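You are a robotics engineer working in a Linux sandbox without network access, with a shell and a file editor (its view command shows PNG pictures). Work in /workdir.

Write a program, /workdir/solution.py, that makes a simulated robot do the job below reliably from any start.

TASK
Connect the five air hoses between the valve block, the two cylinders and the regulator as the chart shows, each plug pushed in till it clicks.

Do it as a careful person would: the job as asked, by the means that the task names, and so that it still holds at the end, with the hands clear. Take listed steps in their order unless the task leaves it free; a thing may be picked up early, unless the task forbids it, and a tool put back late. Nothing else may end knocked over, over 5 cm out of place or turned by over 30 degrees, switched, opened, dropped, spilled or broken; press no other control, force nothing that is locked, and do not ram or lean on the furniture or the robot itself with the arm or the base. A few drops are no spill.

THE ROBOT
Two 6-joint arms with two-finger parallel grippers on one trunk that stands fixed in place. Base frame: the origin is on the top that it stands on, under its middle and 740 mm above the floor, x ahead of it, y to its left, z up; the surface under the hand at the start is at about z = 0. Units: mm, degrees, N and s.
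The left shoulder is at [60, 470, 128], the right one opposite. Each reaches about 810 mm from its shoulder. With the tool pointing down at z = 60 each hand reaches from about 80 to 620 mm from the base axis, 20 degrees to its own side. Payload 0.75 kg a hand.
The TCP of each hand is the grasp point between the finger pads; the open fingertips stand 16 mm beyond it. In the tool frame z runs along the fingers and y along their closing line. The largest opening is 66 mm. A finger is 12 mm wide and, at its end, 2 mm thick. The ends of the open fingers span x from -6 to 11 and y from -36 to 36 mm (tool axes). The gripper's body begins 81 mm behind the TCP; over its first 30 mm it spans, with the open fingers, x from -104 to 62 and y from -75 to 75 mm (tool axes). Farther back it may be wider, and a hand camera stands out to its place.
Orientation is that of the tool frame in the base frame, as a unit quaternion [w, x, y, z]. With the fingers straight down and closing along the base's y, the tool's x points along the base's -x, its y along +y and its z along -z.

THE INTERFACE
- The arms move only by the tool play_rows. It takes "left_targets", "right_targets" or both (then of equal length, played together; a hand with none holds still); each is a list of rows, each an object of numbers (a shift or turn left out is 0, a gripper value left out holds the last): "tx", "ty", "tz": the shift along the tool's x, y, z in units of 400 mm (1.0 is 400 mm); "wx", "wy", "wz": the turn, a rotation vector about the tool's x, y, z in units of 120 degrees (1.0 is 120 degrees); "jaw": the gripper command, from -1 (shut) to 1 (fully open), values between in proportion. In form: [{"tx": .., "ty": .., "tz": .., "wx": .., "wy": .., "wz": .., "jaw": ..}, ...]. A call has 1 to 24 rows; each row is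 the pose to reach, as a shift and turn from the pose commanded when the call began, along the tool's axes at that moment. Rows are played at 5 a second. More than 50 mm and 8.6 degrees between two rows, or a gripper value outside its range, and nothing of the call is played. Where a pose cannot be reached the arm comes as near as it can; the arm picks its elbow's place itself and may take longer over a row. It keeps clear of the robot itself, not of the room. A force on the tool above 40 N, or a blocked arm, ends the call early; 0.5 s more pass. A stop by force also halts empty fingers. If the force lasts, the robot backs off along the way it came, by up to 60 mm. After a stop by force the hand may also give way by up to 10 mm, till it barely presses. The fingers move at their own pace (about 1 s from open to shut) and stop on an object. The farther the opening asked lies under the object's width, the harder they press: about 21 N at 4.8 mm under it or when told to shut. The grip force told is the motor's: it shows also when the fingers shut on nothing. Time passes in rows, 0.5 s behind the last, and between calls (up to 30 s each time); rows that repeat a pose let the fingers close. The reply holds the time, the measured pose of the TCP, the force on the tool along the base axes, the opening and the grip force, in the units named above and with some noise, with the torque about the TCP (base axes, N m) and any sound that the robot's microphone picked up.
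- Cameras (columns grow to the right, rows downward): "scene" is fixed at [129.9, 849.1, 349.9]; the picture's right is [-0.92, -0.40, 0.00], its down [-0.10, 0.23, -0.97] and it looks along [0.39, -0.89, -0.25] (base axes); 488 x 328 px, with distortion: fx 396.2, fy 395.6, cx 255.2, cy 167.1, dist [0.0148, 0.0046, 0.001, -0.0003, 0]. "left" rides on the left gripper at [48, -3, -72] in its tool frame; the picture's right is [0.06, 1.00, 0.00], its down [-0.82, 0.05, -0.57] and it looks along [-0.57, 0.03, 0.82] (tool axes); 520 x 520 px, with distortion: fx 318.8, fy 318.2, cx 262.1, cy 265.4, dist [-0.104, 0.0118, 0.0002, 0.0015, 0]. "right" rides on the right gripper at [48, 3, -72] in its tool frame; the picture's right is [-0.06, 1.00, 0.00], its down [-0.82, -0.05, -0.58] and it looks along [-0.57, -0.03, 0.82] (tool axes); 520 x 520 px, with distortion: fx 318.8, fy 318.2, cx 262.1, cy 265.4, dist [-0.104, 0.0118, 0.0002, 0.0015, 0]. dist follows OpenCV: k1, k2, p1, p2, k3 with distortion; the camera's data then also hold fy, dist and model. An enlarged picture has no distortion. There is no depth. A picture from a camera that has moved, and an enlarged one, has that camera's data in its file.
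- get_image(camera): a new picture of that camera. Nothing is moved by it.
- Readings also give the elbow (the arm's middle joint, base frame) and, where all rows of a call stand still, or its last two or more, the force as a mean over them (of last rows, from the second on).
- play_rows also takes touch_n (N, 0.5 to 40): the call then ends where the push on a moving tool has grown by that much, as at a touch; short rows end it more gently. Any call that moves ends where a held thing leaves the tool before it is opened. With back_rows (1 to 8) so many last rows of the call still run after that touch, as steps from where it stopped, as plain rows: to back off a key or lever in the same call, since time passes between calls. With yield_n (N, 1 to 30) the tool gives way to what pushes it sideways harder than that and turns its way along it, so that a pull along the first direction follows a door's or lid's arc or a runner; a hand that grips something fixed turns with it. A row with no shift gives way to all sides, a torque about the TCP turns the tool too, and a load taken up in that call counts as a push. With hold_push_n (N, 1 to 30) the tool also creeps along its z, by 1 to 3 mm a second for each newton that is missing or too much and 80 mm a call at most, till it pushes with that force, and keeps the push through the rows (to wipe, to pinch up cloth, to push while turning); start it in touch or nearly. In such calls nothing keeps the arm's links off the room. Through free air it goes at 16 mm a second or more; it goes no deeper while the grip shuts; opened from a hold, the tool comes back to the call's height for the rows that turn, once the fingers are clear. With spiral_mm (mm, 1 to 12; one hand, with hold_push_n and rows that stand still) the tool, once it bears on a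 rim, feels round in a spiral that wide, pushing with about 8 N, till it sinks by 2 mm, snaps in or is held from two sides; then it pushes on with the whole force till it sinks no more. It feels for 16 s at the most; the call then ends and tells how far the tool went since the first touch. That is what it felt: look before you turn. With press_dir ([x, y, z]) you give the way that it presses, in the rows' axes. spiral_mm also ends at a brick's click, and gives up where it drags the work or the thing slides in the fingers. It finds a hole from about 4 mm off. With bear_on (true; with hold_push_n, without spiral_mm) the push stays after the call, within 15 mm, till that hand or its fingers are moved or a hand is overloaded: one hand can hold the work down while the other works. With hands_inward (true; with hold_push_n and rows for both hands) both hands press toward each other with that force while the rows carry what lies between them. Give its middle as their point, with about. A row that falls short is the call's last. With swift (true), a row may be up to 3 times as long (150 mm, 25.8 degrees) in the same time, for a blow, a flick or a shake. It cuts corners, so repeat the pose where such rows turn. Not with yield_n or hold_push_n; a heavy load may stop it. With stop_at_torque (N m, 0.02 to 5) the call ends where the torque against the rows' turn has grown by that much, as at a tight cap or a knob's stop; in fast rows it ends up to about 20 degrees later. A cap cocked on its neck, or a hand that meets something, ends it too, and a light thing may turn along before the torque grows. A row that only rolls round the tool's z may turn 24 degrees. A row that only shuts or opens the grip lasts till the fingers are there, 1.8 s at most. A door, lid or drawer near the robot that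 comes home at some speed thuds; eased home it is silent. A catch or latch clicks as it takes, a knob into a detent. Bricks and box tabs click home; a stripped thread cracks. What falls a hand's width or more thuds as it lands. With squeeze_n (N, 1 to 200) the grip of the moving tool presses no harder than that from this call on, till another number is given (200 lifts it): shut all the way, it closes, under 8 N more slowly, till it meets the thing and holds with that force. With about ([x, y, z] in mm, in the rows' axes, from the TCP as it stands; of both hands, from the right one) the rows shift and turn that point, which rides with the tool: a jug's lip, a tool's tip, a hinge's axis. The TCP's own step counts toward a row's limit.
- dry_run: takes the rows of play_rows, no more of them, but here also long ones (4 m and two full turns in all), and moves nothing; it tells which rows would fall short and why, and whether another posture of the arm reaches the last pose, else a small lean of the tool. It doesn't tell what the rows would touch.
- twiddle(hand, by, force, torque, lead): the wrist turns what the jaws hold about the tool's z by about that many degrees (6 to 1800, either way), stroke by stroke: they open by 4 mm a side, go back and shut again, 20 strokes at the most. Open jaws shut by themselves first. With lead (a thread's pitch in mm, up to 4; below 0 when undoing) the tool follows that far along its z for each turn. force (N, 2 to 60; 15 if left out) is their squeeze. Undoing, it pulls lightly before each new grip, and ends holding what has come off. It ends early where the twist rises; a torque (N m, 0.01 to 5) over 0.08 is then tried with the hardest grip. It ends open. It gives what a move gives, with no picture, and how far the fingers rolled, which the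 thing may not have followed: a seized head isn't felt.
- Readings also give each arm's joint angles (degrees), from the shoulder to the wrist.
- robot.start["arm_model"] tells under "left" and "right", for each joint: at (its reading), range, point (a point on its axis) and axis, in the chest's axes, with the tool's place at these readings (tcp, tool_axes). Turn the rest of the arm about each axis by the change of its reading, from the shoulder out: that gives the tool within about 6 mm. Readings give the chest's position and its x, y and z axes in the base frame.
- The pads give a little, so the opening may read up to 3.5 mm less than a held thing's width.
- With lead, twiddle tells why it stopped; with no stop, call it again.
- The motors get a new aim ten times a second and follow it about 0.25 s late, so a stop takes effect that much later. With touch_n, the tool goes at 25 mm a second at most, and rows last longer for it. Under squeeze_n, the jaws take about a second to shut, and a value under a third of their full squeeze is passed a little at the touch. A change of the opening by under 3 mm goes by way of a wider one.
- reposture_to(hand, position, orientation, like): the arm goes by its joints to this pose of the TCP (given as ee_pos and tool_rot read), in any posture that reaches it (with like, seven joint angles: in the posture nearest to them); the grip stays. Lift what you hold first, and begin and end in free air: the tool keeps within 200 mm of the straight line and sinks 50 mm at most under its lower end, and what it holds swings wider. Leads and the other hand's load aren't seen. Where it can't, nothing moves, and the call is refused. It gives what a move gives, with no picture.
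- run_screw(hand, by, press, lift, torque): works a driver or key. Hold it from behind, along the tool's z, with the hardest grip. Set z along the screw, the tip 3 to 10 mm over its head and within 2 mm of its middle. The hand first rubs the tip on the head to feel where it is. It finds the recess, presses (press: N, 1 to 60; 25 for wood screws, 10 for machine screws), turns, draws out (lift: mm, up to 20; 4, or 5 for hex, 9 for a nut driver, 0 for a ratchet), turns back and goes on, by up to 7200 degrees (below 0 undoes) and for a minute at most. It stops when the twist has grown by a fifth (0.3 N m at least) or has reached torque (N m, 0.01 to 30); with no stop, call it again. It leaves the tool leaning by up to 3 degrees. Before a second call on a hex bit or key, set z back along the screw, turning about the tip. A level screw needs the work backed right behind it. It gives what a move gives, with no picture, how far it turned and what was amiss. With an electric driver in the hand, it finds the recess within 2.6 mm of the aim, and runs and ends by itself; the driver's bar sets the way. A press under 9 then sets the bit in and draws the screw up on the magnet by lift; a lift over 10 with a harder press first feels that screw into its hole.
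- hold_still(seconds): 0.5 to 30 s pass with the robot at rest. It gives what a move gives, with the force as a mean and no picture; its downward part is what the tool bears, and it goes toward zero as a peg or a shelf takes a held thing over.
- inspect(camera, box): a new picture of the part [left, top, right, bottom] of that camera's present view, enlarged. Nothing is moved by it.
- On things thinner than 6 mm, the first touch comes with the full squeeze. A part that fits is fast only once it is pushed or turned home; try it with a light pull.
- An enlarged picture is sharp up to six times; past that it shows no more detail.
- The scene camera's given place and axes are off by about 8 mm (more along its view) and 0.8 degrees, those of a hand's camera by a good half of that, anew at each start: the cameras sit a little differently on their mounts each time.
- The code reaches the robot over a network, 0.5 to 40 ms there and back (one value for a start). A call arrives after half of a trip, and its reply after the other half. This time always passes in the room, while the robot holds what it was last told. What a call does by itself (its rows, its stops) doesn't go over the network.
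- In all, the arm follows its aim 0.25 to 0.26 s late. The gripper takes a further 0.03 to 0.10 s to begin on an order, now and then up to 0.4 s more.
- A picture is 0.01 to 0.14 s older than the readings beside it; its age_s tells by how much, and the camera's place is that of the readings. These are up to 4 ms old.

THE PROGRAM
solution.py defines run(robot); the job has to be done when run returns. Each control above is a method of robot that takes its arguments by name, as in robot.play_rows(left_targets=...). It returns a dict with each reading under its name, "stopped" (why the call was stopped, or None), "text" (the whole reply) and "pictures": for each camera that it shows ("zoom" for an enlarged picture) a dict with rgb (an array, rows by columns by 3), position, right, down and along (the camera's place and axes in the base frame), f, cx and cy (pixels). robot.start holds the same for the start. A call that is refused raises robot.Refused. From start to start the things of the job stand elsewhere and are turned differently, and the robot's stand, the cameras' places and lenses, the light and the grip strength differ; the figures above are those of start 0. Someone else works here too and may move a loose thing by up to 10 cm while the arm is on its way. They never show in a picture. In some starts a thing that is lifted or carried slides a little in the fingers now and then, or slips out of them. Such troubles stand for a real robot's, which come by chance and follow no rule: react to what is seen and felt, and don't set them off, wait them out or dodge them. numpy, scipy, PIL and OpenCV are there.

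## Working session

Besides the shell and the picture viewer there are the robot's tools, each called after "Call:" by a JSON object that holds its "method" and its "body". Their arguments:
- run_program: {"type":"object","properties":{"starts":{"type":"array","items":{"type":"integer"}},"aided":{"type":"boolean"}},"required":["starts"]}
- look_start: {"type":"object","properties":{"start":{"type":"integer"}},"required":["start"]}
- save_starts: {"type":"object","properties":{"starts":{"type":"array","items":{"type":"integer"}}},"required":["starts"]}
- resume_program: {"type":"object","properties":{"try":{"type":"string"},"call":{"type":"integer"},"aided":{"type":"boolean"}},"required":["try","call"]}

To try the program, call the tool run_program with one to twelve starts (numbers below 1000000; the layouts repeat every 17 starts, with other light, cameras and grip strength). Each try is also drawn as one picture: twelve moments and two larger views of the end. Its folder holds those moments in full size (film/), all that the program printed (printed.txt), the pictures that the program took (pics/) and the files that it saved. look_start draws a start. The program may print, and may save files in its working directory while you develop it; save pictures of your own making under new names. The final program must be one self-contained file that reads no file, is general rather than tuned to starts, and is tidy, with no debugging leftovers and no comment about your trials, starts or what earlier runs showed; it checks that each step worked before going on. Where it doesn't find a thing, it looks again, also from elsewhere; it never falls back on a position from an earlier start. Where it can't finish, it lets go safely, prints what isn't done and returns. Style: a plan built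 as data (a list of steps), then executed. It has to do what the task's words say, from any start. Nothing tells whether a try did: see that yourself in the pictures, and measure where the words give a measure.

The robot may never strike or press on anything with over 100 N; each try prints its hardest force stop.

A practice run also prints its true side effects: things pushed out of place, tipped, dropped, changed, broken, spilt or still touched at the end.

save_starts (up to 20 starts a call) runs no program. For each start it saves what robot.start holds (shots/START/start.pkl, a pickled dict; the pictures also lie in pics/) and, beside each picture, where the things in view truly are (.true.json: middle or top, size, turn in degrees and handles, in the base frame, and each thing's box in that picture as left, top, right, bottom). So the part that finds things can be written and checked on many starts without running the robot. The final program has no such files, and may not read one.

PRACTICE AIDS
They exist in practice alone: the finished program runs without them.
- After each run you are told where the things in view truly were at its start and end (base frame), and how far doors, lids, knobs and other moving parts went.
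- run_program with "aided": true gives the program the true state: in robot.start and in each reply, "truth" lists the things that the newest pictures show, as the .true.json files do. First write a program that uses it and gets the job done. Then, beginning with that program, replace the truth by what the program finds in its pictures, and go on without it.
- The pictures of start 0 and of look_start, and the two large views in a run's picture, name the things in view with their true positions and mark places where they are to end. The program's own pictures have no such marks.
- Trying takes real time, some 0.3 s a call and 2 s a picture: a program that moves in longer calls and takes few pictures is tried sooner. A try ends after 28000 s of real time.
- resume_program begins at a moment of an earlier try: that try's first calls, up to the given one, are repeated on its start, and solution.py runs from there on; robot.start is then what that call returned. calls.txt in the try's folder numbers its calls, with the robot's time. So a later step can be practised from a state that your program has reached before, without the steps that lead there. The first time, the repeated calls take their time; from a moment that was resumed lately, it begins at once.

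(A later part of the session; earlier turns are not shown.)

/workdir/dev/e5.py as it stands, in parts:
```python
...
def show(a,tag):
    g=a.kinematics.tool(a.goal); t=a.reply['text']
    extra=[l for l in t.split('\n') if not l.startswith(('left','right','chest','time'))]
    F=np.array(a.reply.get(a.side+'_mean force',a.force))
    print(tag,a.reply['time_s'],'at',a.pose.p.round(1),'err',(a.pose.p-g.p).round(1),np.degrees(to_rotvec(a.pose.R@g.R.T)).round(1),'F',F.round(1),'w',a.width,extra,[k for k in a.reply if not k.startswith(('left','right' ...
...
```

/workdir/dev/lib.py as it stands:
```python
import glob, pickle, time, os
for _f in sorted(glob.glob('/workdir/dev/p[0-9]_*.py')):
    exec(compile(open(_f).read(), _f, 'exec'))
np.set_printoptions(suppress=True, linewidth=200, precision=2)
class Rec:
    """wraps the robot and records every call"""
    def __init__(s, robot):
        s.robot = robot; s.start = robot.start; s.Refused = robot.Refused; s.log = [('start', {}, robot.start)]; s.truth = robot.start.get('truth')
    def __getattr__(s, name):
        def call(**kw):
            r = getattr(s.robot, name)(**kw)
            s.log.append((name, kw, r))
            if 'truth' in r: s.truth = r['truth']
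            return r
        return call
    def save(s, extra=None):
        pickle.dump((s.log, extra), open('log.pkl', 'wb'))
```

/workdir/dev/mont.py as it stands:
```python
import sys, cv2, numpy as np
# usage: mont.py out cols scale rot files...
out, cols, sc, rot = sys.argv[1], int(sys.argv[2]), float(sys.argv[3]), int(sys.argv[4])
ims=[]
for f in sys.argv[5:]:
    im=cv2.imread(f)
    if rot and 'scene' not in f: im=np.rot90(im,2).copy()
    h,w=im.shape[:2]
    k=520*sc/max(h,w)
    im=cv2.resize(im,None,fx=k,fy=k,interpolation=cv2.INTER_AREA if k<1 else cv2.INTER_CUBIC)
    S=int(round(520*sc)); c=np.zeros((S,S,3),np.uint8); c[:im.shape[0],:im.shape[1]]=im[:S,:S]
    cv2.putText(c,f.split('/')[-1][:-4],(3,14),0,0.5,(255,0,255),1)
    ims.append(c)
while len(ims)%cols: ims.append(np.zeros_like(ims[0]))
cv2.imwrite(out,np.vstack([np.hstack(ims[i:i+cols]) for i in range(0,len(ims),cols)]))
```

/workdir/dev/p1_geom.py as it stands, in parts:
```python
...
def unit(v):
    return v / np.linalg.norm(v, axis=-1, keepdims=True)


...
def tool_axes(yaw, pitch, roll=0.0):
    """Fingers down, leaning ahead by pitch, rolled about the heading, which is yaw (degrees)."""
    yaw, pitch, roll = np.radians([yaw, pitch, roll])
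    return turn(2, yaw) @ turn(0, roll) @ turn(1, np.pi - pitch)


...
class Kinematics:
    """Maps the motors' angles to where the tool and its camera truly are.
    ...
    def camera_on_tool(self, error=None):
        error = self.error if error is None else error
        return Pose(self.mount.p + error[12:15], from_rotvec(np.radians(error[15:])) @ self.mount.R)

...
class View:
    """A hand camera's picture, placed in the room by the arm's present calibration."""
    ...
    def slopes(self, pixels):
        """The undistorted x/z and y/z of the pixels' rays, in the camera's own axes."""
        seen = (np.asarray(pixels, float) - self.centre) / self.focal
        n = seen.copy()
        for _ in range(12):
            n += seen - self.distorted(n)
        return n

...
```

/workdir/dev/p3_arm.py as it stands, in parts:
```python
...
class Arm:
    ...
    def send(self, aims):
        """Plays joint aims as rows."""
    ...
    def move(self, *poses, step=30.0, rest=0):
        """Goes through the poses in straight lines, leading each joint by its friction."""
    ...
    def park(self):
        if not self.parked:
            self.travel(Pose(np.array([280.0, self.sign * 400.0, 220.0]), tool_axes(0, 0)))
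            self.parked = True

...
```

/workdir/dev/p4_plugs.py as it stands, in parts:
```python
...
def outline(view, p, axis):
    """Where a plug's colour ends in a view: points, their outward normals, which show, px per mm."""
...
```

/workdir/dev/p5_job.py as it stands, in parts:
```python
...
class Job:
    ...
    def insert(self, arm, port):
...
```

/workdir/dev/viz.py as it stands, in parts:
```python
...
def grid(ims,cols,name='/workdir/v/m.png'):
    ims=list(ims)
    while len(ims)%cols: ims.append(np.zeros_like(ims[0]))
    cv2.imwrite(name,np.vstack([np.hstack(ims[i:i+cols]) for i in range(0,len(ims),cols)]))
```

```bash
cd /workdir; cut -c1-190 runs/009_start1/printed.txt | head -120
```

```text
  ahead left 509
  ahead right 518
calib share 0.94 [506.96  43.74  -0.13] {'left': (30, 8), 'right': (19, 8)} [0.1, -0.0, -0.2, -0.4, 0.1, 1.0, 0.0, -0.3, -1.3, -0.2, 0.2, 0.0, -0.7, 0.1, -0.6, -0.1, -0.0, -0.2] [-0.1, 0.3, 
  [45] view left yellow [396.5, 63.7, 8.4] [4.4, 0.0] 1.00 | yellow [389.4, 147.3, 8.3] [4.7, 0.0] 1.00
 choose yellow [396.5, 63.7, 8.4] [4.4, 0.0] -> 1 true [398.0, 64.0, 9.0] 5 tilt 90
  [47] view left yellow [389.4, 147.4, 8.4] [5.2, -0.0] 1.00 | yellow [396.8, 63.8, 8.3] [5.0, -0.1] 0.86
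  [49] view left yellow [396.8, 63.4, 8.5] [5.0, 0.0] 1.00 | yellow [389.3, 147.0, 8.5] [5.4, 0.1] 0.93
  measured yellow [396.8, 63.5, 8.4] [5.0, -0.1] true [398.0, 64.0, 9.0] 5 tilt 90 q [-61.0, 45.1, 75.3, 35.9, 52.3, -87.0]
    [54] settled err [0.5, -1.8, 1.3] [-0.4, -0.1, -0.3] F [0.9, -1.4, -5.1] w 26.1
    [57] settled err [-0.0, 0.0, -0.9] [0.0, 0.2, -0.1] F [2.7, -6.4, -4.7] w 26.1
  [57] before shut err [-0.0, 0.0, -0.9] [0.0, 0.2, -0.1] F [2.7, -6.4, -4.7] w 26.1 z 18.9
  [58] shut err [-0.1, 0.4, -0.5] [0.0, 0.2, -0.1] F [5.3, -9.0, 0.4] w 15.7 22.8
  [63] held [0.8, 0.8, 12.5] 29.5 was [0.5, -0.0, 11.9] 29.9 share 0.89 room yellow [451.9, 145.1, 44.1] [0.6, 0.1] true [453.0, 146.0, 44.0] 0 tilt 90
  lined up 1 roll -0.0 elbow 85 bench [506.99  43.72  -0.13]
    [67] settled err [0.3, -0.3, -0.1] [0.3, -0.3, -0.5] F [1.2, -0.8, -4.6] w 15.7
    [68] depth 5.3 err [-2.2, 0.2, -0.8] [-0.2, 0.4, 0.2] F [-11.5, 8.9, 2.7] w 15.7
    [69] lean 10.0 err [-2.6, 0.2, -0.8] [0.1, 0.3, 0.2] F [-17.7, 12.4, 1.3] w 15.7
    [70] lean 17.0 err [-0.2, 0.3, -1.0] [0.2, 0.1, 0.2] F [-16.6, 10.1, -0.1] w 15.7
      [71] heard snap stopped None
    [71] lean 23.0 err [2.1, 0.3, -1.0] [0.3, -0.3, 0.0] F [-19.0, 10.3, 1.2] w 15.7
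    [71] depth 14.4 err [2.1, 0.3, -1.0] [0.3, -0.3, 0.0] F [-19.0, 10.3, 1.2] w 15.7
    [72] lean -14.0 err [1.9, 0.6, -1.3] [-0.4, 0.5, 0.5] F [6.8, -2.2, 1.4] w 15.7
    [72] depth 14.1 err [1.9, 0.6, -1.3] [-0.4, 0.5, 0.5] F [6.8, -2.2, 1.4] w 15.7
    [73] lean 0.0 err [1.8, 0.5, -1.2] [-0.4, 0.5, 0.7] F [-3.8, 3.4, 0.7] w 15.7
yellow plug clicked into port 1
  [79] view left yellow [520.5, 152.2, 8.7] [0.2, 0.1] 0.66
 choose yellow [520.5, 152.2, 8.7] [0.2, 0.1] -> F2 true [496.0, 145.0, 45.0] 0 tilt 91
  [81] view left yellow [475.2, 189.0, 8.4] [-9.2, -0.2] 0.86
yellow: the yellow plug is not where it was seen
  [83] view left yellow [475.2, 189.3, 8.4] [-9.4, -0.0] 0.86 | yellow [509.0, 141.1, 8.7] [-0.5, 0.2] 0.59
 choose yellow [475.2, 189.3, 8.4] [-9.4, -0.0] -> F2 true [477.0, 190.0, 9.0] -10 tilt 90
  [85] view left yellow [475.4, 189.2, 8.4] [-9.6, -0.1] 0.86
  [87] view left yellow [474.3, 189.2, 8.1] [-9.6, -0.3] 1.00
  measured yellow [475.9, 189.1, 6.6] [-9.6, 0.4] true [477.0, 190.0, 9.0] -10 tilt 90 q [-40.3, 34.4, 94.3, 32.7, 28.9, -56.9]
    [89] settled err [0.2, 0.2, 0.4] [-0.3, 0.1, -0.1] F [-5.0, 3.8, 0.5] w 25.8
    [91] settled err [0.3, 0.0, -0.0] [-0.0, -0.1, -0.1] F [1.7, -1.1, 2.3] w 25.8
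  [91] before shut err [0.3, 0.0, -0.0] [-0.0, -0.1, -0.1] F [1.7, -1.1, 2.3] w 25.8 z 19.8
  [92] shut err [0.8, 0.4, -0.0] [0.3, -0.2, -0.2] F [1.2, 0.0, 2.4] w 15.7 22.9
  [96] held [1.0, 0.8, 13.4] 29.8 was [1.6, -0.1, 14.4] 29.7 share 0.82 room yellow [453.1, 225.2, 47.5] [0.5, -0.1] true [454.0, 226.0, 48.0] 0 tilt 90
  lined up F2 roll -0.0 elbow 100 bench [506.95  43.73  -0.13]
    [101] settled err [-1.2, 0.1, -0.8] [-0.3, 0.4, 0.6] F [-0.9, 0.0, 1.1] w 15.7
    [102] depth 5.7 err [-1.7, 0.3, -1.0] [-0.5, 0.5, 0.5] F [-11.3, 7.4, 2.3] w 15.7
    [103] lean 10.0 err [-2.0, 0.3, -0.9] [-0.3, 0.4, 0.3] F [-19.3, 10.9, 2.2] w 15.7
      [104] heard snap stopped None
    [104] lean 17.0 err [0.7, 0.5, -0.9] [-0.2, 0.1, 0.1] F [-16.2, 7.9, -0.5] w 15.7
    [104] depth 13.0 err [0.7, 0.5, -0.9] [-0.2, 0.1, 0.1] F [-16.2, 7.9, -0.5] w 15.7
    [105] lean -14.0 err [0.8, 0.6, -0.9] [-0.5, 0.5, 0.6] F [7.3, -0.1, 1.4] w 15.7
    [105] depth 13.0 err [0.8, 0.6, -0.9] [-0.5, 0.5, 0.6] F [7.3, -0.1, 1.4] w 15.7
    [106] lean 0.0 err [0.8, 0.7, -0.8] [-0.3, 0.6, 0.3] F [-3.9, 2.8, 1.8] w 15.7
yellow plug clicked into port F2
  [112] view left red [449.7, 260.8, 8.5] [-17.5, 0.0] 0.86
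  [114] view left red [449.5, 260.9, 8.3] [-18.0, 0.0] 1.00 | red [475.4, 340.5, 8.3] [-17.6, 0.0] 1.00
 choose red [475.4, 340.5, 8.3] [-17.6, 0.0] -> F1 true [477.0, 341.0, 9.0] -18 tilt 90
  [116] view left red [475.5, 340.9, 8.1] [-18.0, -0.1] 0.86 | red [449.6, 261.4, 8.3] [-18.5, -0.1] 0.84
  [118] view left red [474.8, 341.0, 8.3] [-18.1, -0.2] 1.00 | red [449.0, 261.7, 8.3] [-18.6, -0.2] 0.91
  measured red [475.7, 340.8, 7.2] [-18.1, 0.1] true [477.0, 341.0, 9.0] -18 tilt 90 q [-17.2, 24.3, 108.8, -0.0, 21.9, 0.4]
    [123] settled err [-0.4, -0.2, -0.5] [-0.1, 0.0, 0.1] F [-5.3, 2.2, 1.2] w 25.8
    [126] settled err [-0.1, 0.3, -0.5] [0.3, 0.2, 0.2] F [-5.0, 1.7, 0.0] w 25.8
  [126] before shut err [-0.1, 0.3, -0.5] [0.3, 0.2, 0.2] F [-5.0, 1.7, 0.0] w 25.8 z 19.4
  [127] shut err [1.2, -0.4, -0.2] [0.0, -0.1, 0.2] F [-1.4, 0.3, 1.1] w 15.7 23.0
  [131] held [0.6, 0.6, 13.1] 25.0 was [0.2, -0.3, 13.3] 24.6 share 0.80 room red [452.5, 313.1, 44.9] [0.2, -0.3] true [454.0, 314.0, 45.0] 0 tilt 90
  lined up F1 roll -0.0 elbow 107 bench [506.9   43.76  -0.12]
    [136] settled err [-0.5, -1.2, -1.0] [-0.4, 0.3, -0.1] F [-6.3, 2.9, -0.2] w 15.7
    [137] depth 2.4 err [-4.9, -1.1, -3.2] [-0.3, 1.2, 0.4] F [-15.9, 5.4, 2.3] w 15.7
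  [141] held [0.6, 0.6, 12.8] 20.2 was [0.6, 0.6, 13.1] 25.0 share 0.82 room red [452.5, 312.7, 46.4] [0.8, 4.9] true [454.0, 314.0, 47.0] 0 tilt 95
  lined up F1 roll -0.0 elbow 108 bench [506.86  43.77  -0.12]
    [146] settled err [0.0, -0.0, -0.0] [-0.1, 0.1, -0.3] F [1.1, -1.1, -4.1] w 15.8
    [147] depth 1.5 err [-5.7, -2.6, -3.2] [-0.5, 1.4, -0.0] F [-16.0, 4.4, 1.0] w 15.8
  [151] held [0.5, 0.6, 13.0] 20.2 was [0.6, 0.6, 12.8] 20.2 share 0.82 room red [452.2, 312.6, 45.9] [-0.4, -0.0] true [453.0, 313.0, 46.0] 0 tilt 90
  lined up F1 roll -0.0 elbow 104 bench [506.76  43.81  -0.11]
    [156] settled err [-0.6, -1.8, -1.2] [-0.9, 0.3, 0.8] F [-7.2, 2.9, -0.8] w 15.8
    [157] depth 4.6 err [-2.7, 0.3, -2.7] [-0.6, 0.8, 0.5] F [-9.7, 2.7, 0.7] w 15.8
    [158] lean 10.0 err [-1.6, 0.1, -2.5] [-0.5, 0.7, 0.3] F [-14.0, 4.1, 0.8] w 15.8
      [159] heard snap stopped None
    [159] lean 17.0 err [1.6, 0.5, -2.5] [-0.7, 0.1, 0.1] F [-16.7, 5.3, -3.4] w 15.8
    [159] depth 13.9 err [1.6, 0.5, -2.5] [-0.7, 0.1, 0.1] F [-16.7, 5.3, -3.4] w 15.8
    [160] lean -14.0 err [-1.5, 0.6, -3.2] [-0.6, 1.0, 0.5] F [7.8, -0.6, 3.3] w 15.8
    [160] depth 10.6 err [-1.5, 0.6, -3.2] [-0.6, 1.0, 0.5] F [7.8, -0.6, 3.3] w 15.8
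    [161] lean 0.0 err [-1.6, 0.5, -3.2] [-0.6, 1.1, 0.6] F [-3.4, 1.1, 4.5] w 15.8
      [162] heard pop stopped None
  [165] held [0.3, 0.5, 13.1] 19.0 was [0.5, 0.6, 13.0] 20.2 share 0.82 room red [452.3, 312.6, 45.9] [-0.5, 1.3] true [453.0, 313.0, 46.0] -1 tilt 91
  lined up F1 roll -0.0 elbow 104 bench [506.7   43.83  -0.1 ]
    [170] settled err [1.1, -0.1, 0.2] [0.4, -0.5, -0.3] F [-5.0, 3.4, 1.0] w 15.8
    [171] depth 1.5 err [-5.7, -3.0, -3.4] [-0.7, 1.2, 0.1] F [-15.7, 5.7, 2.3] w 15.8
  [175] held [0.3, 0.5, 13.1] 18.9 was [0.3, 0.5, 13.1] 19.0 share 0.84 room red [451.9, 312.1, 45.8] [-0.2, 0.1] true [453.0, 313.0, 46.0] 0 tilt 90
  lined up F1 roll -0.0 elbow 103 bench [506.68  43.84  -0.1 ]
    [180] settled err [-0.3, 2.0, -0.7] [-0.0, 0.1, 0.3] F [-6.4, 2.5, -0.9] w 15.8
    [181] depth 5.4 err [-2.0, -1.7, -0.6] [-0.7, 0.3, 0.2] F [-10.3, 3.0, 0.9] w 15.8
    [182] lean 10.0 err [-0.1, -1.8, -0.8] [-0.5, 0.2, 0.3] F [-14.1, 4.1, 1.8] w 15.8
      [183] heard snap stopped None
    [183] lean 17.0 err [2.3, -1.5, -1.0] [-0.4, -0.0, -0.1] F [-19.9, 5.4, -2.3] w 15.8
    [183] depth 14.6 err [2.3, -1.5, -1.0] [-0.4, -0.0, -0.1] F [-19.9, 5.4, -2.3] w 15.8
    [184] lean -14.0 err [0.1, -1.4, -1.1] [-0.7, 0.9, 0.1] F [7.3, -1.4, 3.0] w 15.8
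    [184] depth 12.2 err [0.1, -1.4, -1.1] [-0.7, 0.9, 0.1] F [7.3, -1.4, 3.0] w 15.8
    [185] lean 0.0 err [0.1, -1.5, -1.2] [-0.6, 0.8, 0.3] F [-6.9, 2.1, 0.1] w 15.8
red plug clicked into port F1
  [191] view left red [477.8, 245.6, 8.4] [5.2, -0.0] 1.00 | red [512.9, 314.5, 8.6] [-0.2, 0.0] 0.55
 choose red [477.8, 245.6, 8.4] [5.2, -0.0] -> 2 true [480.0, 246.0, 9.0] 6 tilt 90
  [193] view left red [478.0, 245.5, 8.2] [5.6, -0.2] 0.86
  [195] view left red [477.7, 245.4, 8.3] [5.8, -0.0] 1.00
  measured red [478.1, 245.5, 7.8] [5.7, -0.0] true [480.0, 246.0, 9.0] 6 tilt 90 q [-37.0, 32.1, 98.3, 39.4, 32.9, -73.5]
    [200] settled err [2.3, 5.1, 0.8] [-0.3, 0.3, 0.8] F [1.9, 1.3, -5.8] w 25.3
      [203] heard None stopped stopped in row 2 (left hand): the force on the tool passed its limit at 42 N (the readings are from after the stop); the commanded pose is now the measured one
red: stopped in row 2 (left hand): the force on the tool passed its limit at 42 N (the readings are from after the stop); the commanded pose is now the measured one
  [209] view left red [481.3, 248.3, 8.4] [4.1, -0.0] 0.86 | red [512.9, 326.4, 8.6] [0.0, 0.0] 0.55
 choose red [481.3, 248.3, 8.4] [4.1, -0.0] -> 2 true [483.0, 249.0, 9.0] 4 tilt 90
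  [211] view left red [481.4, 248.3, 8.2] [4.2, -0.1] 0.86
  [213] view left red [481.0, 248.2, 8.5] [4.4, 0.0] 1.00
  measured red [481.4, 248.3, 8.1] [4.3, 0.1] true [483.0, 249.0, 9.0] 4 tilt 90 q [-36.1, 32.0, 98.4, 38.8, 31.7, -71.0]
    [218] settled err [1.0, 1.6, 0.8] [0.2, -0.0, 0.0] F [5.3, -1.9, -3.0] w 25.6
      [219] heard None stopped stopped in row 5 (left hand): the force on the tool passed its limit at 41 N (the readings are from after the stop); the commanded pose is now the measured one
red: stopped in row 5 (left hand): the force on the tool passed its limit at 41 N (the readings are from after the stop); the commanded pose is now the measured one
  [225] view left red [481.4, 248.2, 8.4] [4.1, -0.1] 0.86 | red [513.4, 325.9, 8.6] [-0.0, 0.0] 0.55
 choose red [481.4, 248.2, 8.4] [4.1, -0.1] -> 2 true [483.0, 249.0, 9.0] 4 tilt 90
  [227] view left red [481.5, 248.2, 8.3] [4.2, -0.1] 0.86
  [229] view left red [481.4, 248.1, 8.5] [4.4, 0.0] 1.00
  measured red [481.6, 248.2, 8.2] [4.3, 0.1] true [483.0, 249.0, 9.0] 4 tilt 90 q [-36.1, 32.0, 98.4, 38.8, 31.8, -71.0]
    [234] settled err [1.4, 1.9, 1.8] [-0.1, -0.4, -0.2] F [7.2, -4.2, -1.9] w 25.1
      [235] heard None stopped stopped in row 5 (left hand): the force on the tool passed its limit at 40 N (the readings are from after the stop); the commanded pose is now the measured one
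red: stopped in row 5 (left hand): the force on the tool passed its limit at 40 N (the readings are from after the stop); the commanded pose is now the measured one
```

```bash
cd /workdir; cut -c1-170 runs/009_start1/printed.txt | sed -n '121,200p' | grep -v "settled\|view left"; python3 dev/mont.py v/m.png 4 0.75 1 runs/009_start1/pics/{131,141,151,165}_zoom.png runs/009_start1/pics/{191,193,195}_left.png runs/009_start1/pics/375_zoom.png
```

```text
 choose red [481.2, 248.0, 8.4] [4.2, -0.1] -> 2 true [483.0, 249.0, 9.0] 4 tilt 90
  measured red [481.6, 248.2, 8.1] [4.3, 0.1] true [483.0, 249.0, 9.0] 4 tilt 90 q [-36.1, 32.0, 98.4, 38.8, 31.8, -71.0]
      [251] heard None stopped stopped in row 5 (left hand): the force on the tool passed its limit at 40 N (the readings are from after the stop); the commanded pose is 
red: stopped in row 5 (left hand): the force on the tool passed its limit at 40 N (the readings are from after the stop); the commanded pose is now the measured one
 choose red [481.4, 248.3, 8.4] [3.9, -0.1] -> 2 true [483.0, 249.0, 8.0] 4 tilt 90
  measured red [481.8, 248.2, 7.9] [4.3, 0.0] true [483.0, 249.0, 8.0] 4 tilt 90 q [-36.1, 32.0, 98.4, 38.8, 31.8, -71.0]
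      [268] heard None stopped stopped in row 2 (left hand): the force on the tool passed its limit at 42 N (the readings are from after the stop); the commanded pose is 
red: stopped in row 2 (left hand): the force on the tool passed its limit at 42 N (the readings are from after the stop); the commanded pose is now the measured one
 choose red [481.4, 248.3, 8.4] [4.2, -0.1] -> 2 true [483.0, 249.0, 8.0] 4 tilt 90
  measured red [481.7, 248.5, 7.4] [4.1, 0.2] true [483.0, 249.0, 8.0] 4 tilt 90 q [-36.0, 32.0, 98.5, 38.8, 31.6, -70.8]
      [284] heard pop stopped None
  [287] before shut err [-5.3, -7.9, -1.2] [0.0, 0.4, -1.4] F [-15.6, -4.4, -4.0] w 26.2 z 18.6
  [288] shut err [-5.1, -10.2, -0.8] [0.1, 0.2, -1.9] F [-15.6, -4.1, 1.0] w 15.8 22.8
  [293] held [-6.0, 0.6, 16.3] 29.3 was [-4.4, 7.8, 15.4] 29.4 share 0.86 room red [454.2, 88.3, 42.7] [-1.6, 0.6] true [456.0, 89.0, 43.0] -1 tilt 90
  [296] held [-6.0, 0.6, 16.3] 29.1 was [-6.0, 0.6, 16.3] 29.3 share 0.93 room red [453.2, 95.9, 42.7] [-0.3, 0.5] true [455.0, 97.0, 43.0] 0 tilt 90
  lined up 2 roll -0.0 elbow 75 bench [506.7   43.84  -0.1 ]
    [302] depth 1.7 err [-5.7, -2.6, -3.3] [0.3, 0.4, 0.1] F [-13.2, 11.0, 1.1] w 15.8
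  [306] held [-6.0, 0.6, 16.4] 29.0 was [-6.0, 0.6, 16.3] 29.1 share 0.93 room red [452.3, 94.2, 42.2] [-0.2, 0.5] true [454.0, 95.0, 42.0] 0 tilt 90
  lined up 2 roll -0.0 elbow 75 bench [506.7   43.84  -0.1 ]
    [312] depth 2.6 err [-4.8, -1.6, -3.3] [0.1, 0.3, 0.4] F [-14.0, 12.0, 3.1] w 15.8
  [316] held [-6.0, 0.7, 15.6] 25.7 was [-6.0, 0.6, 16.4] 29.0 share 0.91 room red [451.9, 94.4, 43.8] [0.3, 3.9] true [453.0, 95.0, 44.0] 1 tilt 93
  lined up 2 roll -0.0 elbow 75 bench [506.7   43.84  -0.1 ]
    [320] depth 6.5 err [-1.0, -0.1, -2.3] [0.2, 0.3, 0.2] F [-10.2, 9.7, 0.4] w 15.8
    [321] lean 10.0 err [-2.2, -0.5, -2.7] [0.5, -0.2, 0.1] F [-17.8, 14.8, 0.1] w 15.9
      [322] heard snap stopped None
    [322] lean 17.0 err [1.8, -0.2, -1.9] [0.5, -0.8, -0.0] F [-15.4, 9.3, 0.1] w 15.9
    [322] depth 14.3 err [1.8, -0.2, -1.9] [0.5, -0.8, -0.0] F [-15.4, 9.3, 0.1] w 15.9
    [323] lean -14.0 err [1.8, 0.7, -2.9] [-0.0, 0.2, 0.2] F [5.0, -0.2, 1.3] w 15.6
    [323] depth 14.1 err [1.8, 0.7, -2.9] [-0.0, 0.2, 0.2] F [5.0, -0.2, 1.3] w 15.6
    [324] lean 0.0 err [1.7, 0.7, -2.9] [0.2, -0.1, 0.3] F [-5.4, 7.7, -0.4] w 15.6
red plug clicked into port 2
  [331] view right black [449.0, -14.3, 8.4] [0.9, -0.1] 0.91 | black [449.7, -98.2, 8.4] [0.2, -0.1] 0.91
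 choose black [449.0, -14.3, 8.4] [0.9, -0.1] -> 4 true [451.0, -13.0, 9.0] 0 tilt 90
  [333] view right black [448.9, -14.6, 8.2] [0.8, -0.3] 0.86 | black [445.9, -98.3, 8.4] [-0.6, -0.0] 0.55
  [335] view right black [448.9, -14.5, 8.4] [0.4, -0.0] 1.00 | black [449.3, -97.8, 8.4] [-0.3, -0.3] 0.80
  measured black [449.1, -14.5, 8.1] [0.7, -0.2] true [451.0, -13.0, 9.0] 0 tilt 90 q [58.0, 56.2, 54.3, -30.1, 55.3, 72.3]
  [344] before shut err [0.3, 1.5, 2.5] [0.4, 0.1, 0.0] F [0.3, -0.1, -4.8] w 26.1 z 22.4
  [345] shut err [0.2, 2.0, 3.0] [0.4, -0.0, 0.0] F [5.6, 8.7, -0.1] w 15.8 23.3
  [349] held [2.0, 0.3, 16.2] 28.9 was [2.6, -1.6, 15.0] 30.1 share 0.73 room black [453.2, -6.0, 39.7] [-0.3, 0.8] true [454.0, -5.0, 41.0] 0 tilt 90
  lined up 4 roll 12.0 elbow 60 bench [506.55  43.77  -0.12]
    [355] depth 4.7 err [-2.7, 1.0, -2.3] [-0.1, 0.3, -0.2] F [-10.4, -12.3, 0.7] w 15.7
    [356] lean 10.0 err [-4.1, 1.2, -3.7] [-0.6, 0.4, -0.1] F [-15.3, -13.6, 1.0] w 15.7
    [357] lean 17.0 err [-3.6, 1.1, -3.9] [-0.8, 0.3, -0.2] F [-19.5, -17.0, 1.7] w 15.7
    [358] lean 23.0 err [-3.3, 1.1, -3.8] [-0.8, 0.3, -0.1] F [-22.5, -15.7, 0.3] w 15.7
    [359] lean 29.0 err [-2.0, 1.2, -2.9] [-1.3, -0.6, 0.2] F [-22.2, -16.7, -0.5] w 15.8
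    [360] lean 35.0 err [-0.3, 0.9, -2.2] [-1.3, -1.0, 0.3] F [-23.8, -15.5, 0.6] w 15.9
      [361] heard snap stopped None
    [361] lean 0.0 err [4.1, 0.2, -0.1] [0.0, -0.2, -0.2] F [-3.6, -5.4, -0.5] w 15.5
      [362] heard pop stopped None
  [365] held [3.8, 0.3, 16.1] 29.1 was [2.0, 0.3, 16.2] 28.9 share 0.73 room black [451.4, -6.9, 40.3] [-0.2, -0.6] true [453.0, -6.0, 41.0] 0 tilt 89
  lined up 4 roll 12.0 elbow 60 bench [506.52  43.75  -0.13]
    [371] depth 1.7 err [-5.6, 2.7, -4.1] [-0.3, 0.7, -0.1] F [-10.8, -11.0, 0.3] w 15.3
  [375] held [3.8, 0.3, 16.1] 29.0 was [3.8, 0.3, 16.1] 29.1 share 0.73 room black [452.8, -7.8, 40.4] [-0.7, -0.3] true [454.0, -7.0, 41.0] -1 tilt 89
  lined up 4 roll 12.0 elbow 60 bench [506.53  43.76  -0.13]
    [381] depth 4.7 err [-2.7, 0.4, -2.3] [-0.1, 0.4, -0.2] F [-11.7, -12.2, 1.3] w 15.3
    [382] lean 10.0 err [-2.8, 0.7, -2.7] [-0.4, 0.2, -0.2] F [-16.6, -15.3, 0.2] w 15.3
    [383] lean 17.0 err [-1.7, 0.6, -2.9] [-0.8, -0.1, -0.1] F [-20.7, -17.6, -0.5] w 15.3
      [384] heard snap stopped None
    [384] lean 23.0 err [1.9, 0.0, -2.5] [-0.9, -0.9, 0.3] F [-13.0, -6.9, -1.0] w 15.3[ WARN:0@0.030] global loadsave.cpp:275 findDecoder imread_('runs/009_start1/pics/131_zoom.png'): can't open/read file: check file path/integrity
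Traceback (most recent call last):
  File "/workdir/dev/mont.py", line 7, in <module>
    if rot and 'scene' not in f: im=np.rot90(im,2).copy()
                                    ~~~~~~~~^^^^^^
ValueError: Axes=(0, 1) out of range for array of ndim=0.
```

View /workdir/v/m.png

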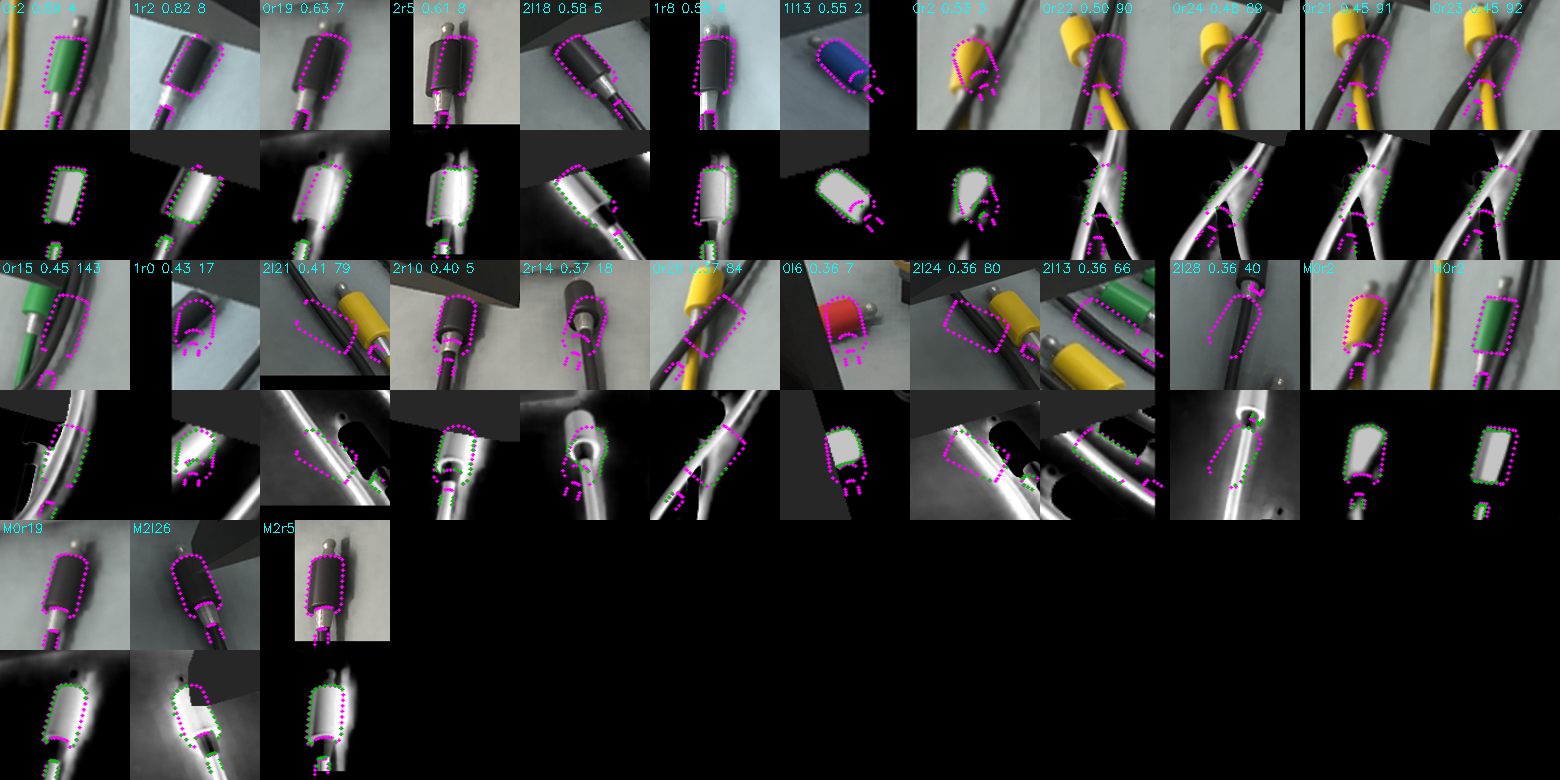

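```bash
cd /workdir; cat > dev/e6.py <<'E'
import sys; sys.path.insert(0,'/workdir/dev')
from lib import *
def run(robot):
    out={}
    a=Arm(robot,'left'); b=Arm(robot,'right'); b.park()
    for name,pose in [('near',Pose(np.array([450,315,90.]),tool_axes(0,30))),('far',Pose(np.array([450,20,90.]),tool_axes(0,30,-15)))]:
        a.move(pose,rest=2); base=a.aim.copy(); L=[]
        seq=np.r_[np.arange(1,9),np.arange(7,-9,-1),np.arange(-7,3)]
        for joints,step in [((0,1,2),np.array([.1,.25,.15,0,0,0])),((3,4,5),np.array([0,0,0,.12,.12,.12]))]:
            for k in seq:
                a.send([base+np.radians(step*k)]*2); L.append((a.aim.copy(),a.q.copy()))
            base=a.aim.copy()
        for k in range(8):
            a.send([base]*2); L.append((a.aim.copy(),a.q.copy()))
        out[name]=np.degrees(np.array(L))
    pickle.dump(out,open('log.pkl','wb'))
E
cat > solution.py <<'E'
import sys; sys.path.insert(0,'/workdir/dev')
from e6 import run
E
```

```text
(no output)
```

Call:
{"method": "run_program", "body": {"starts": [1], "aided": true}}

```text
start 1: the program ran to its end; ended at 148 s after 155 calls; force stops 0; side effects: none; picture: runs/010_start1/film.png
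truly, at the start (base frame, mm): red air hose middle [342.0, 340.0, 4.0]; red hose plug middle [477.0, 341.0, 9.0], turned -108.0 degrees; red hose plug middle [451.0, 261.0, 9.0], turned -108.0 degrees; yellow air hose middle [268.0, 95.0, 4.0]; yellow hose plug middle [391.0, 148.0, 9.0], turned -85.0 degrees; yellow hose plug middle [398.0, 64.0, 9.0], turned -85.0 degrees; green air hose middle [229.0, -208.0, 4.0]; green hose plug middle [311.0, -102.0, 9.0], turned -56.0 degrees; green hose plug middle [358.0, -171.0, 9.0], turned -56.0 degrees; black air hose middle [325.0, -43.0, 4.0]; black hose plug middle [451.0, -13.0, 9.0], turned -90.0 degrees; black hose plug middle [452.0, -97.0, 9.0], turned -90.0 degrees; blue air hose middle [314.0, -314.0, 4.0]; blue hose plug middle [446.0, -287.0, 9.0], turned -97.0 degrees; blue hose plug middle [436.0, -370.0, 9.0], turned -97.0 degrees; hose chart middle [710.0, 34.0, 197.0], turned -89.0 degrees
truly, at the end (base frame, mm): red air hose middle [342.0, 340.0, 4.0]; red hose plug middle [477.0, 341.0, 9.0], turned -108.0 degrees; red hose plug middle [451.0, 261.0, 9.0], turned -108.0 degrees; yellow air hose middle [268.0, 95.0, 4.0]; yellow hose plug middle [391.0, 148.0, 9.0], turned -85.0 degrees; yellow hose plug middle [398.0, 64.0, 9.0], turned -85.0 degrees; green air hose middle [229.0, -208.0, 4.0]; green hose plug middle [311.0, -102.0, 9.0], turned -56.0 degrees; green hose plug middle [358.0, -171.0, 9.0], turned -56.0 degrees; black air hose middle [325.0, -43.0, 4.0]; black hose plug middle [451.0, -13.0, 9.0], turned -90.0 degrees; black hose plug middle [452.0, -97.0, 9.0], turned -90.0 degrees; blue air hose middle [314.0, -314.0, 4.0]; blue hose plug middle [446.0, -287.0, 9.0], turned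 -97.0 degrees; blue hose plug middle [436.0, -370.0, 9.0], turned -97.0 degrees; hose chart middle [710.0, 34.0, 197.0], turned -89.0 degrees
```

```bash
cd /workdir; python3 -c "import matplotlib; print(matplotlib.__version__)"; cat > dev/plot.py <<'E'
import numpy as np, cv2
def plot(series,W=500,H=300,title=''):
    im=np.full((H,W,3),255,np.uint8); X=np.concatenate([s[0] for s in series]); Y=np.concatenate([s[1] for s in series])
    x0,x1,y0,y1=X.min(),X.max(),Y.min(),Y.max(); x1+=1e-9; y1+=1e-9
    cols=[(200,0,0),(0,0,220),(0,150,0),(0,140,220),(160,0,160),(0,0,0)]
    for (x,y),c in zip(series,cols*5):
        P=np.c_[40+(np.array(x)-x0)/(x1-x0)*(W-50),H-20-(np.array(y)-y0)/(y1-y0)*(H-40)].astype(np.int32)
        cv2.polylines(im,[P],False,c,1,cv2.LINE_AA)
        for p in P: cv2.circle(im,tuple(p.tolist()),2,c,-1)
    cv2.putText(im,title,(60,13),0,.45,(0,0,0),1)
    for v,pos in[(y1,(0,24)),(y0,(0,H-20)),(x0,(40,H-4)),(x1,(W-50,H-4))]: cv2.putText(im,f'{v:.2f}',pos,0,.38,(0,0,0),1)
    return im
E
python3 - <<'E'
import sys,pickle; sys.path.insert(0,'/workdir/dev')
from plot import *
o=pickle.load(open('/workdir/runs/010_start1/log.pkl','rb'))
rows=[]
for n,L in o.items():
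    t=np.arange(len(L)); ims=[plot([(t,L[:,0,j]-L[0,0,j]),(t,L[:,1,j]-L[0,0,j])],520,230,f'{n} joint {j}') for j in range(6)]
    rows+= [np.hstack(ims[:3]),np.hstack(ims[3:])]
cv2.imwrite('/workdir/v/m.png',np.vstack(rows))
E
```

```text
Traceback (most recent call last):
  File "<string>", line 1, in <module>
    import matplotlib; print(matplotlib.__version__)
    ^^^^^^^^^^^^^^^^^
ModuleNotFoundError: No module named 'matplotlib'
```

View /workdir/v/m.png

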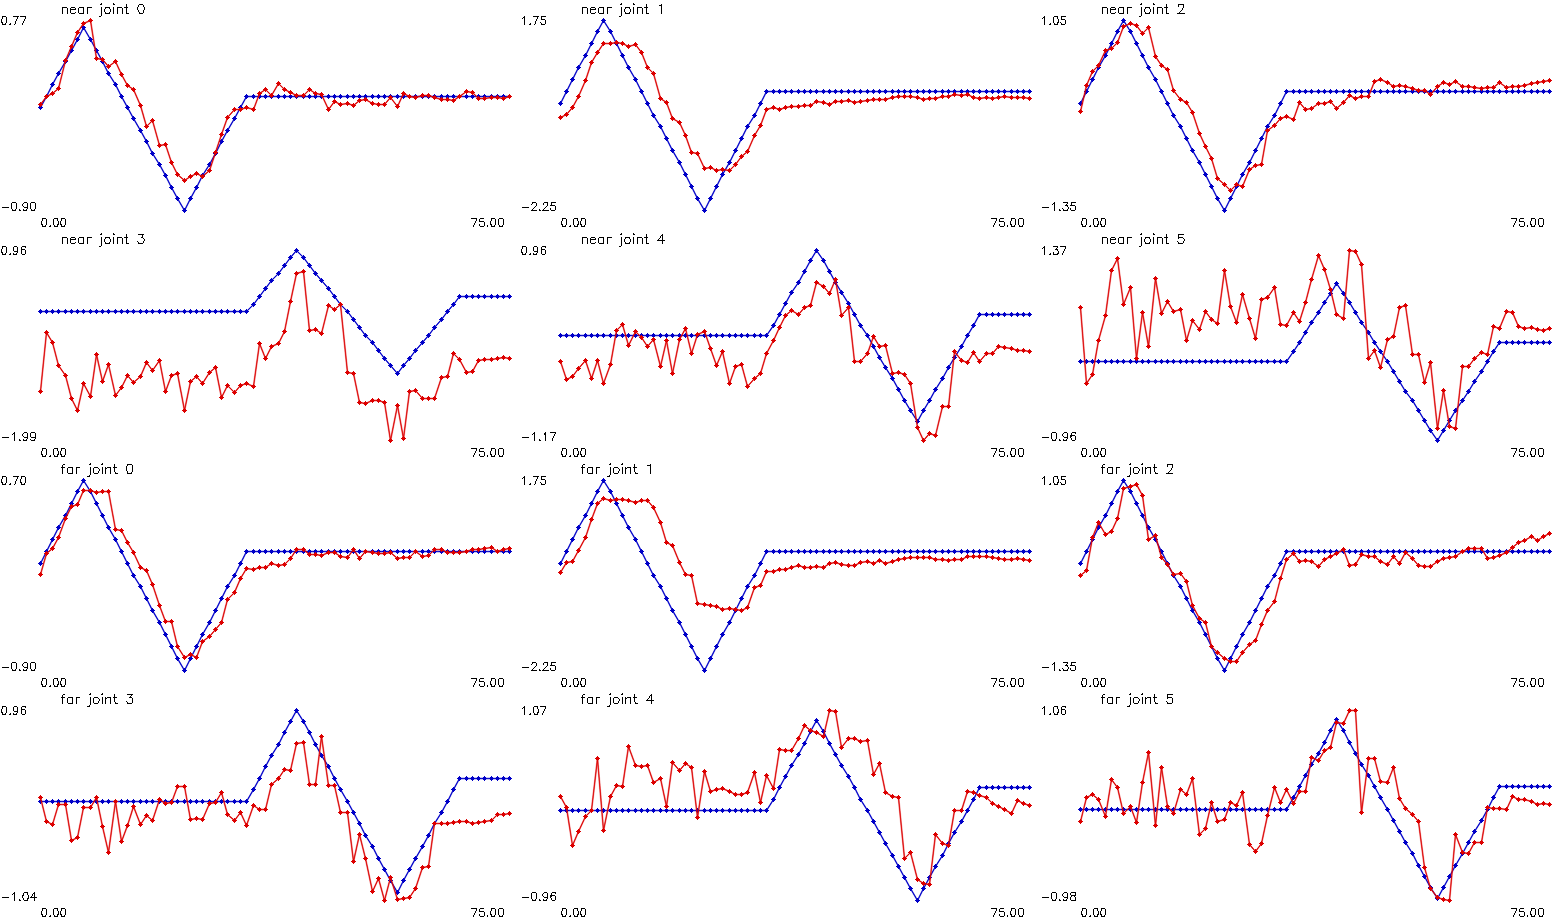

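```bash
cd /workdir; cat >> dev/viz.py <<'E'
class Log:
    def __init__(s,run):
        f=glob.glob(f'/workdir/runs/{run}*/log.pkl')[0]; s.start,s.pics,s.tab=pickle.load(open(f,'rb'))
    def view(s,n):
        p=dict(s.pics[n]); p['rgb']=cv2.imdecode(p['png'],1); k=Kinematics(s.start,p['side']); k.error=p['error']; v=View(p,k); v.info=p; return v
    def eye(s,side):
        e=Eye.__new__(Eye); e.table,e.fingers=s.tab[side]; return e
    def draw(s,n,S=390,marks=True):
        n=max(k for k in s.pics if k<=n); v=s.view(n); im=v.rgb[...,::-1].copy()
        if marks:
            for p,sh in v.info.get('found',[]):
                o=outline(v,p[1],p[2])
                for q in o.pixels[o.shown]: cv2.circle(im,tuple(np.round(q*16).astype(int).tolist()),18,(255,0,255),-1,cv2.LINE_AA,4)
        im=cv2.resize(np.rot90(im,2).copy(),(S,S),interpolation=cv2.INTER_AREA); cv2.putText(im,str(n),(3,14),0,.5,(255,0,255),1); return im
E
cat > dev/show.py <<'E'
import sys; sys.path.insert(0,'/workdir/dev')
from viz import *
# show.py cols size run:n,n,n run:n,n
ims=[]
for a in sys.argv[3:]:
    r,ns=a.split(':'); L=Log(r); ims+=[L.draw(int(n),int(sys.argv[2])) for n in ns.split(',')]
grid(ims,int(sys.argv[1]))
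E
python3 - <<'E'
import sys; sys.path.insert(0,'/workdir/dev')
from viz import *
L=Log('009_start1')
def planes(v,op):
    g=v.rgb.max(2).astype(float); out=[]
    m=v.kinematics.camera_on_tool()
    for cols,sg in ((range(20,130,4),-1),(range(395,500,4),1)):
        P=[]
        for u in cols:
            c=g[:330,u]; k=np.flatnonzero((c[:-8]<70)&(c[8:]<70)&(c[4:-4]<70))
            k=k[k>150]
            if len(k): P.append((u,k[0]))
        r=np.c_[v.slopes(np.array(P,float)),np.ones(len(P))]@m.R.T
        n=np.linalg.svd(unit(r))[2][-1]; out.append((n,n@(m.p-[0,sg*op/2,0])))
    return out
A=planes(L.view(49),66); 
ks=[k for k in L.pics if L.pics[k].get('held') is not None and 'dist' in L.pics[k]]
B=planes(L.view(ks[0]),15.7)
for (n1,d1),(n2,d2) in zip(A,B):
    print([np.linalg.solve([n1,n2,[0,0,1]],[d1,d2,z]).round(1).tolist() for z in (16,0,-16,-32)])
E
python3 dev/show.py 4 390 009_start1:131,141,151,165,191,193,195,375
```

```text
[[-14.7, -50.6, 16.0], [0.3, -30.8, 0.0], [15.4, -11.0, -16.0], [30.4, 8.8, -32.0]]
[[-6.0, 41.2, 16.0], [3.8, 27.1, 0.0], [13.6, 13.0, -16.0], [23.3, -1.1, -32.0]]
```

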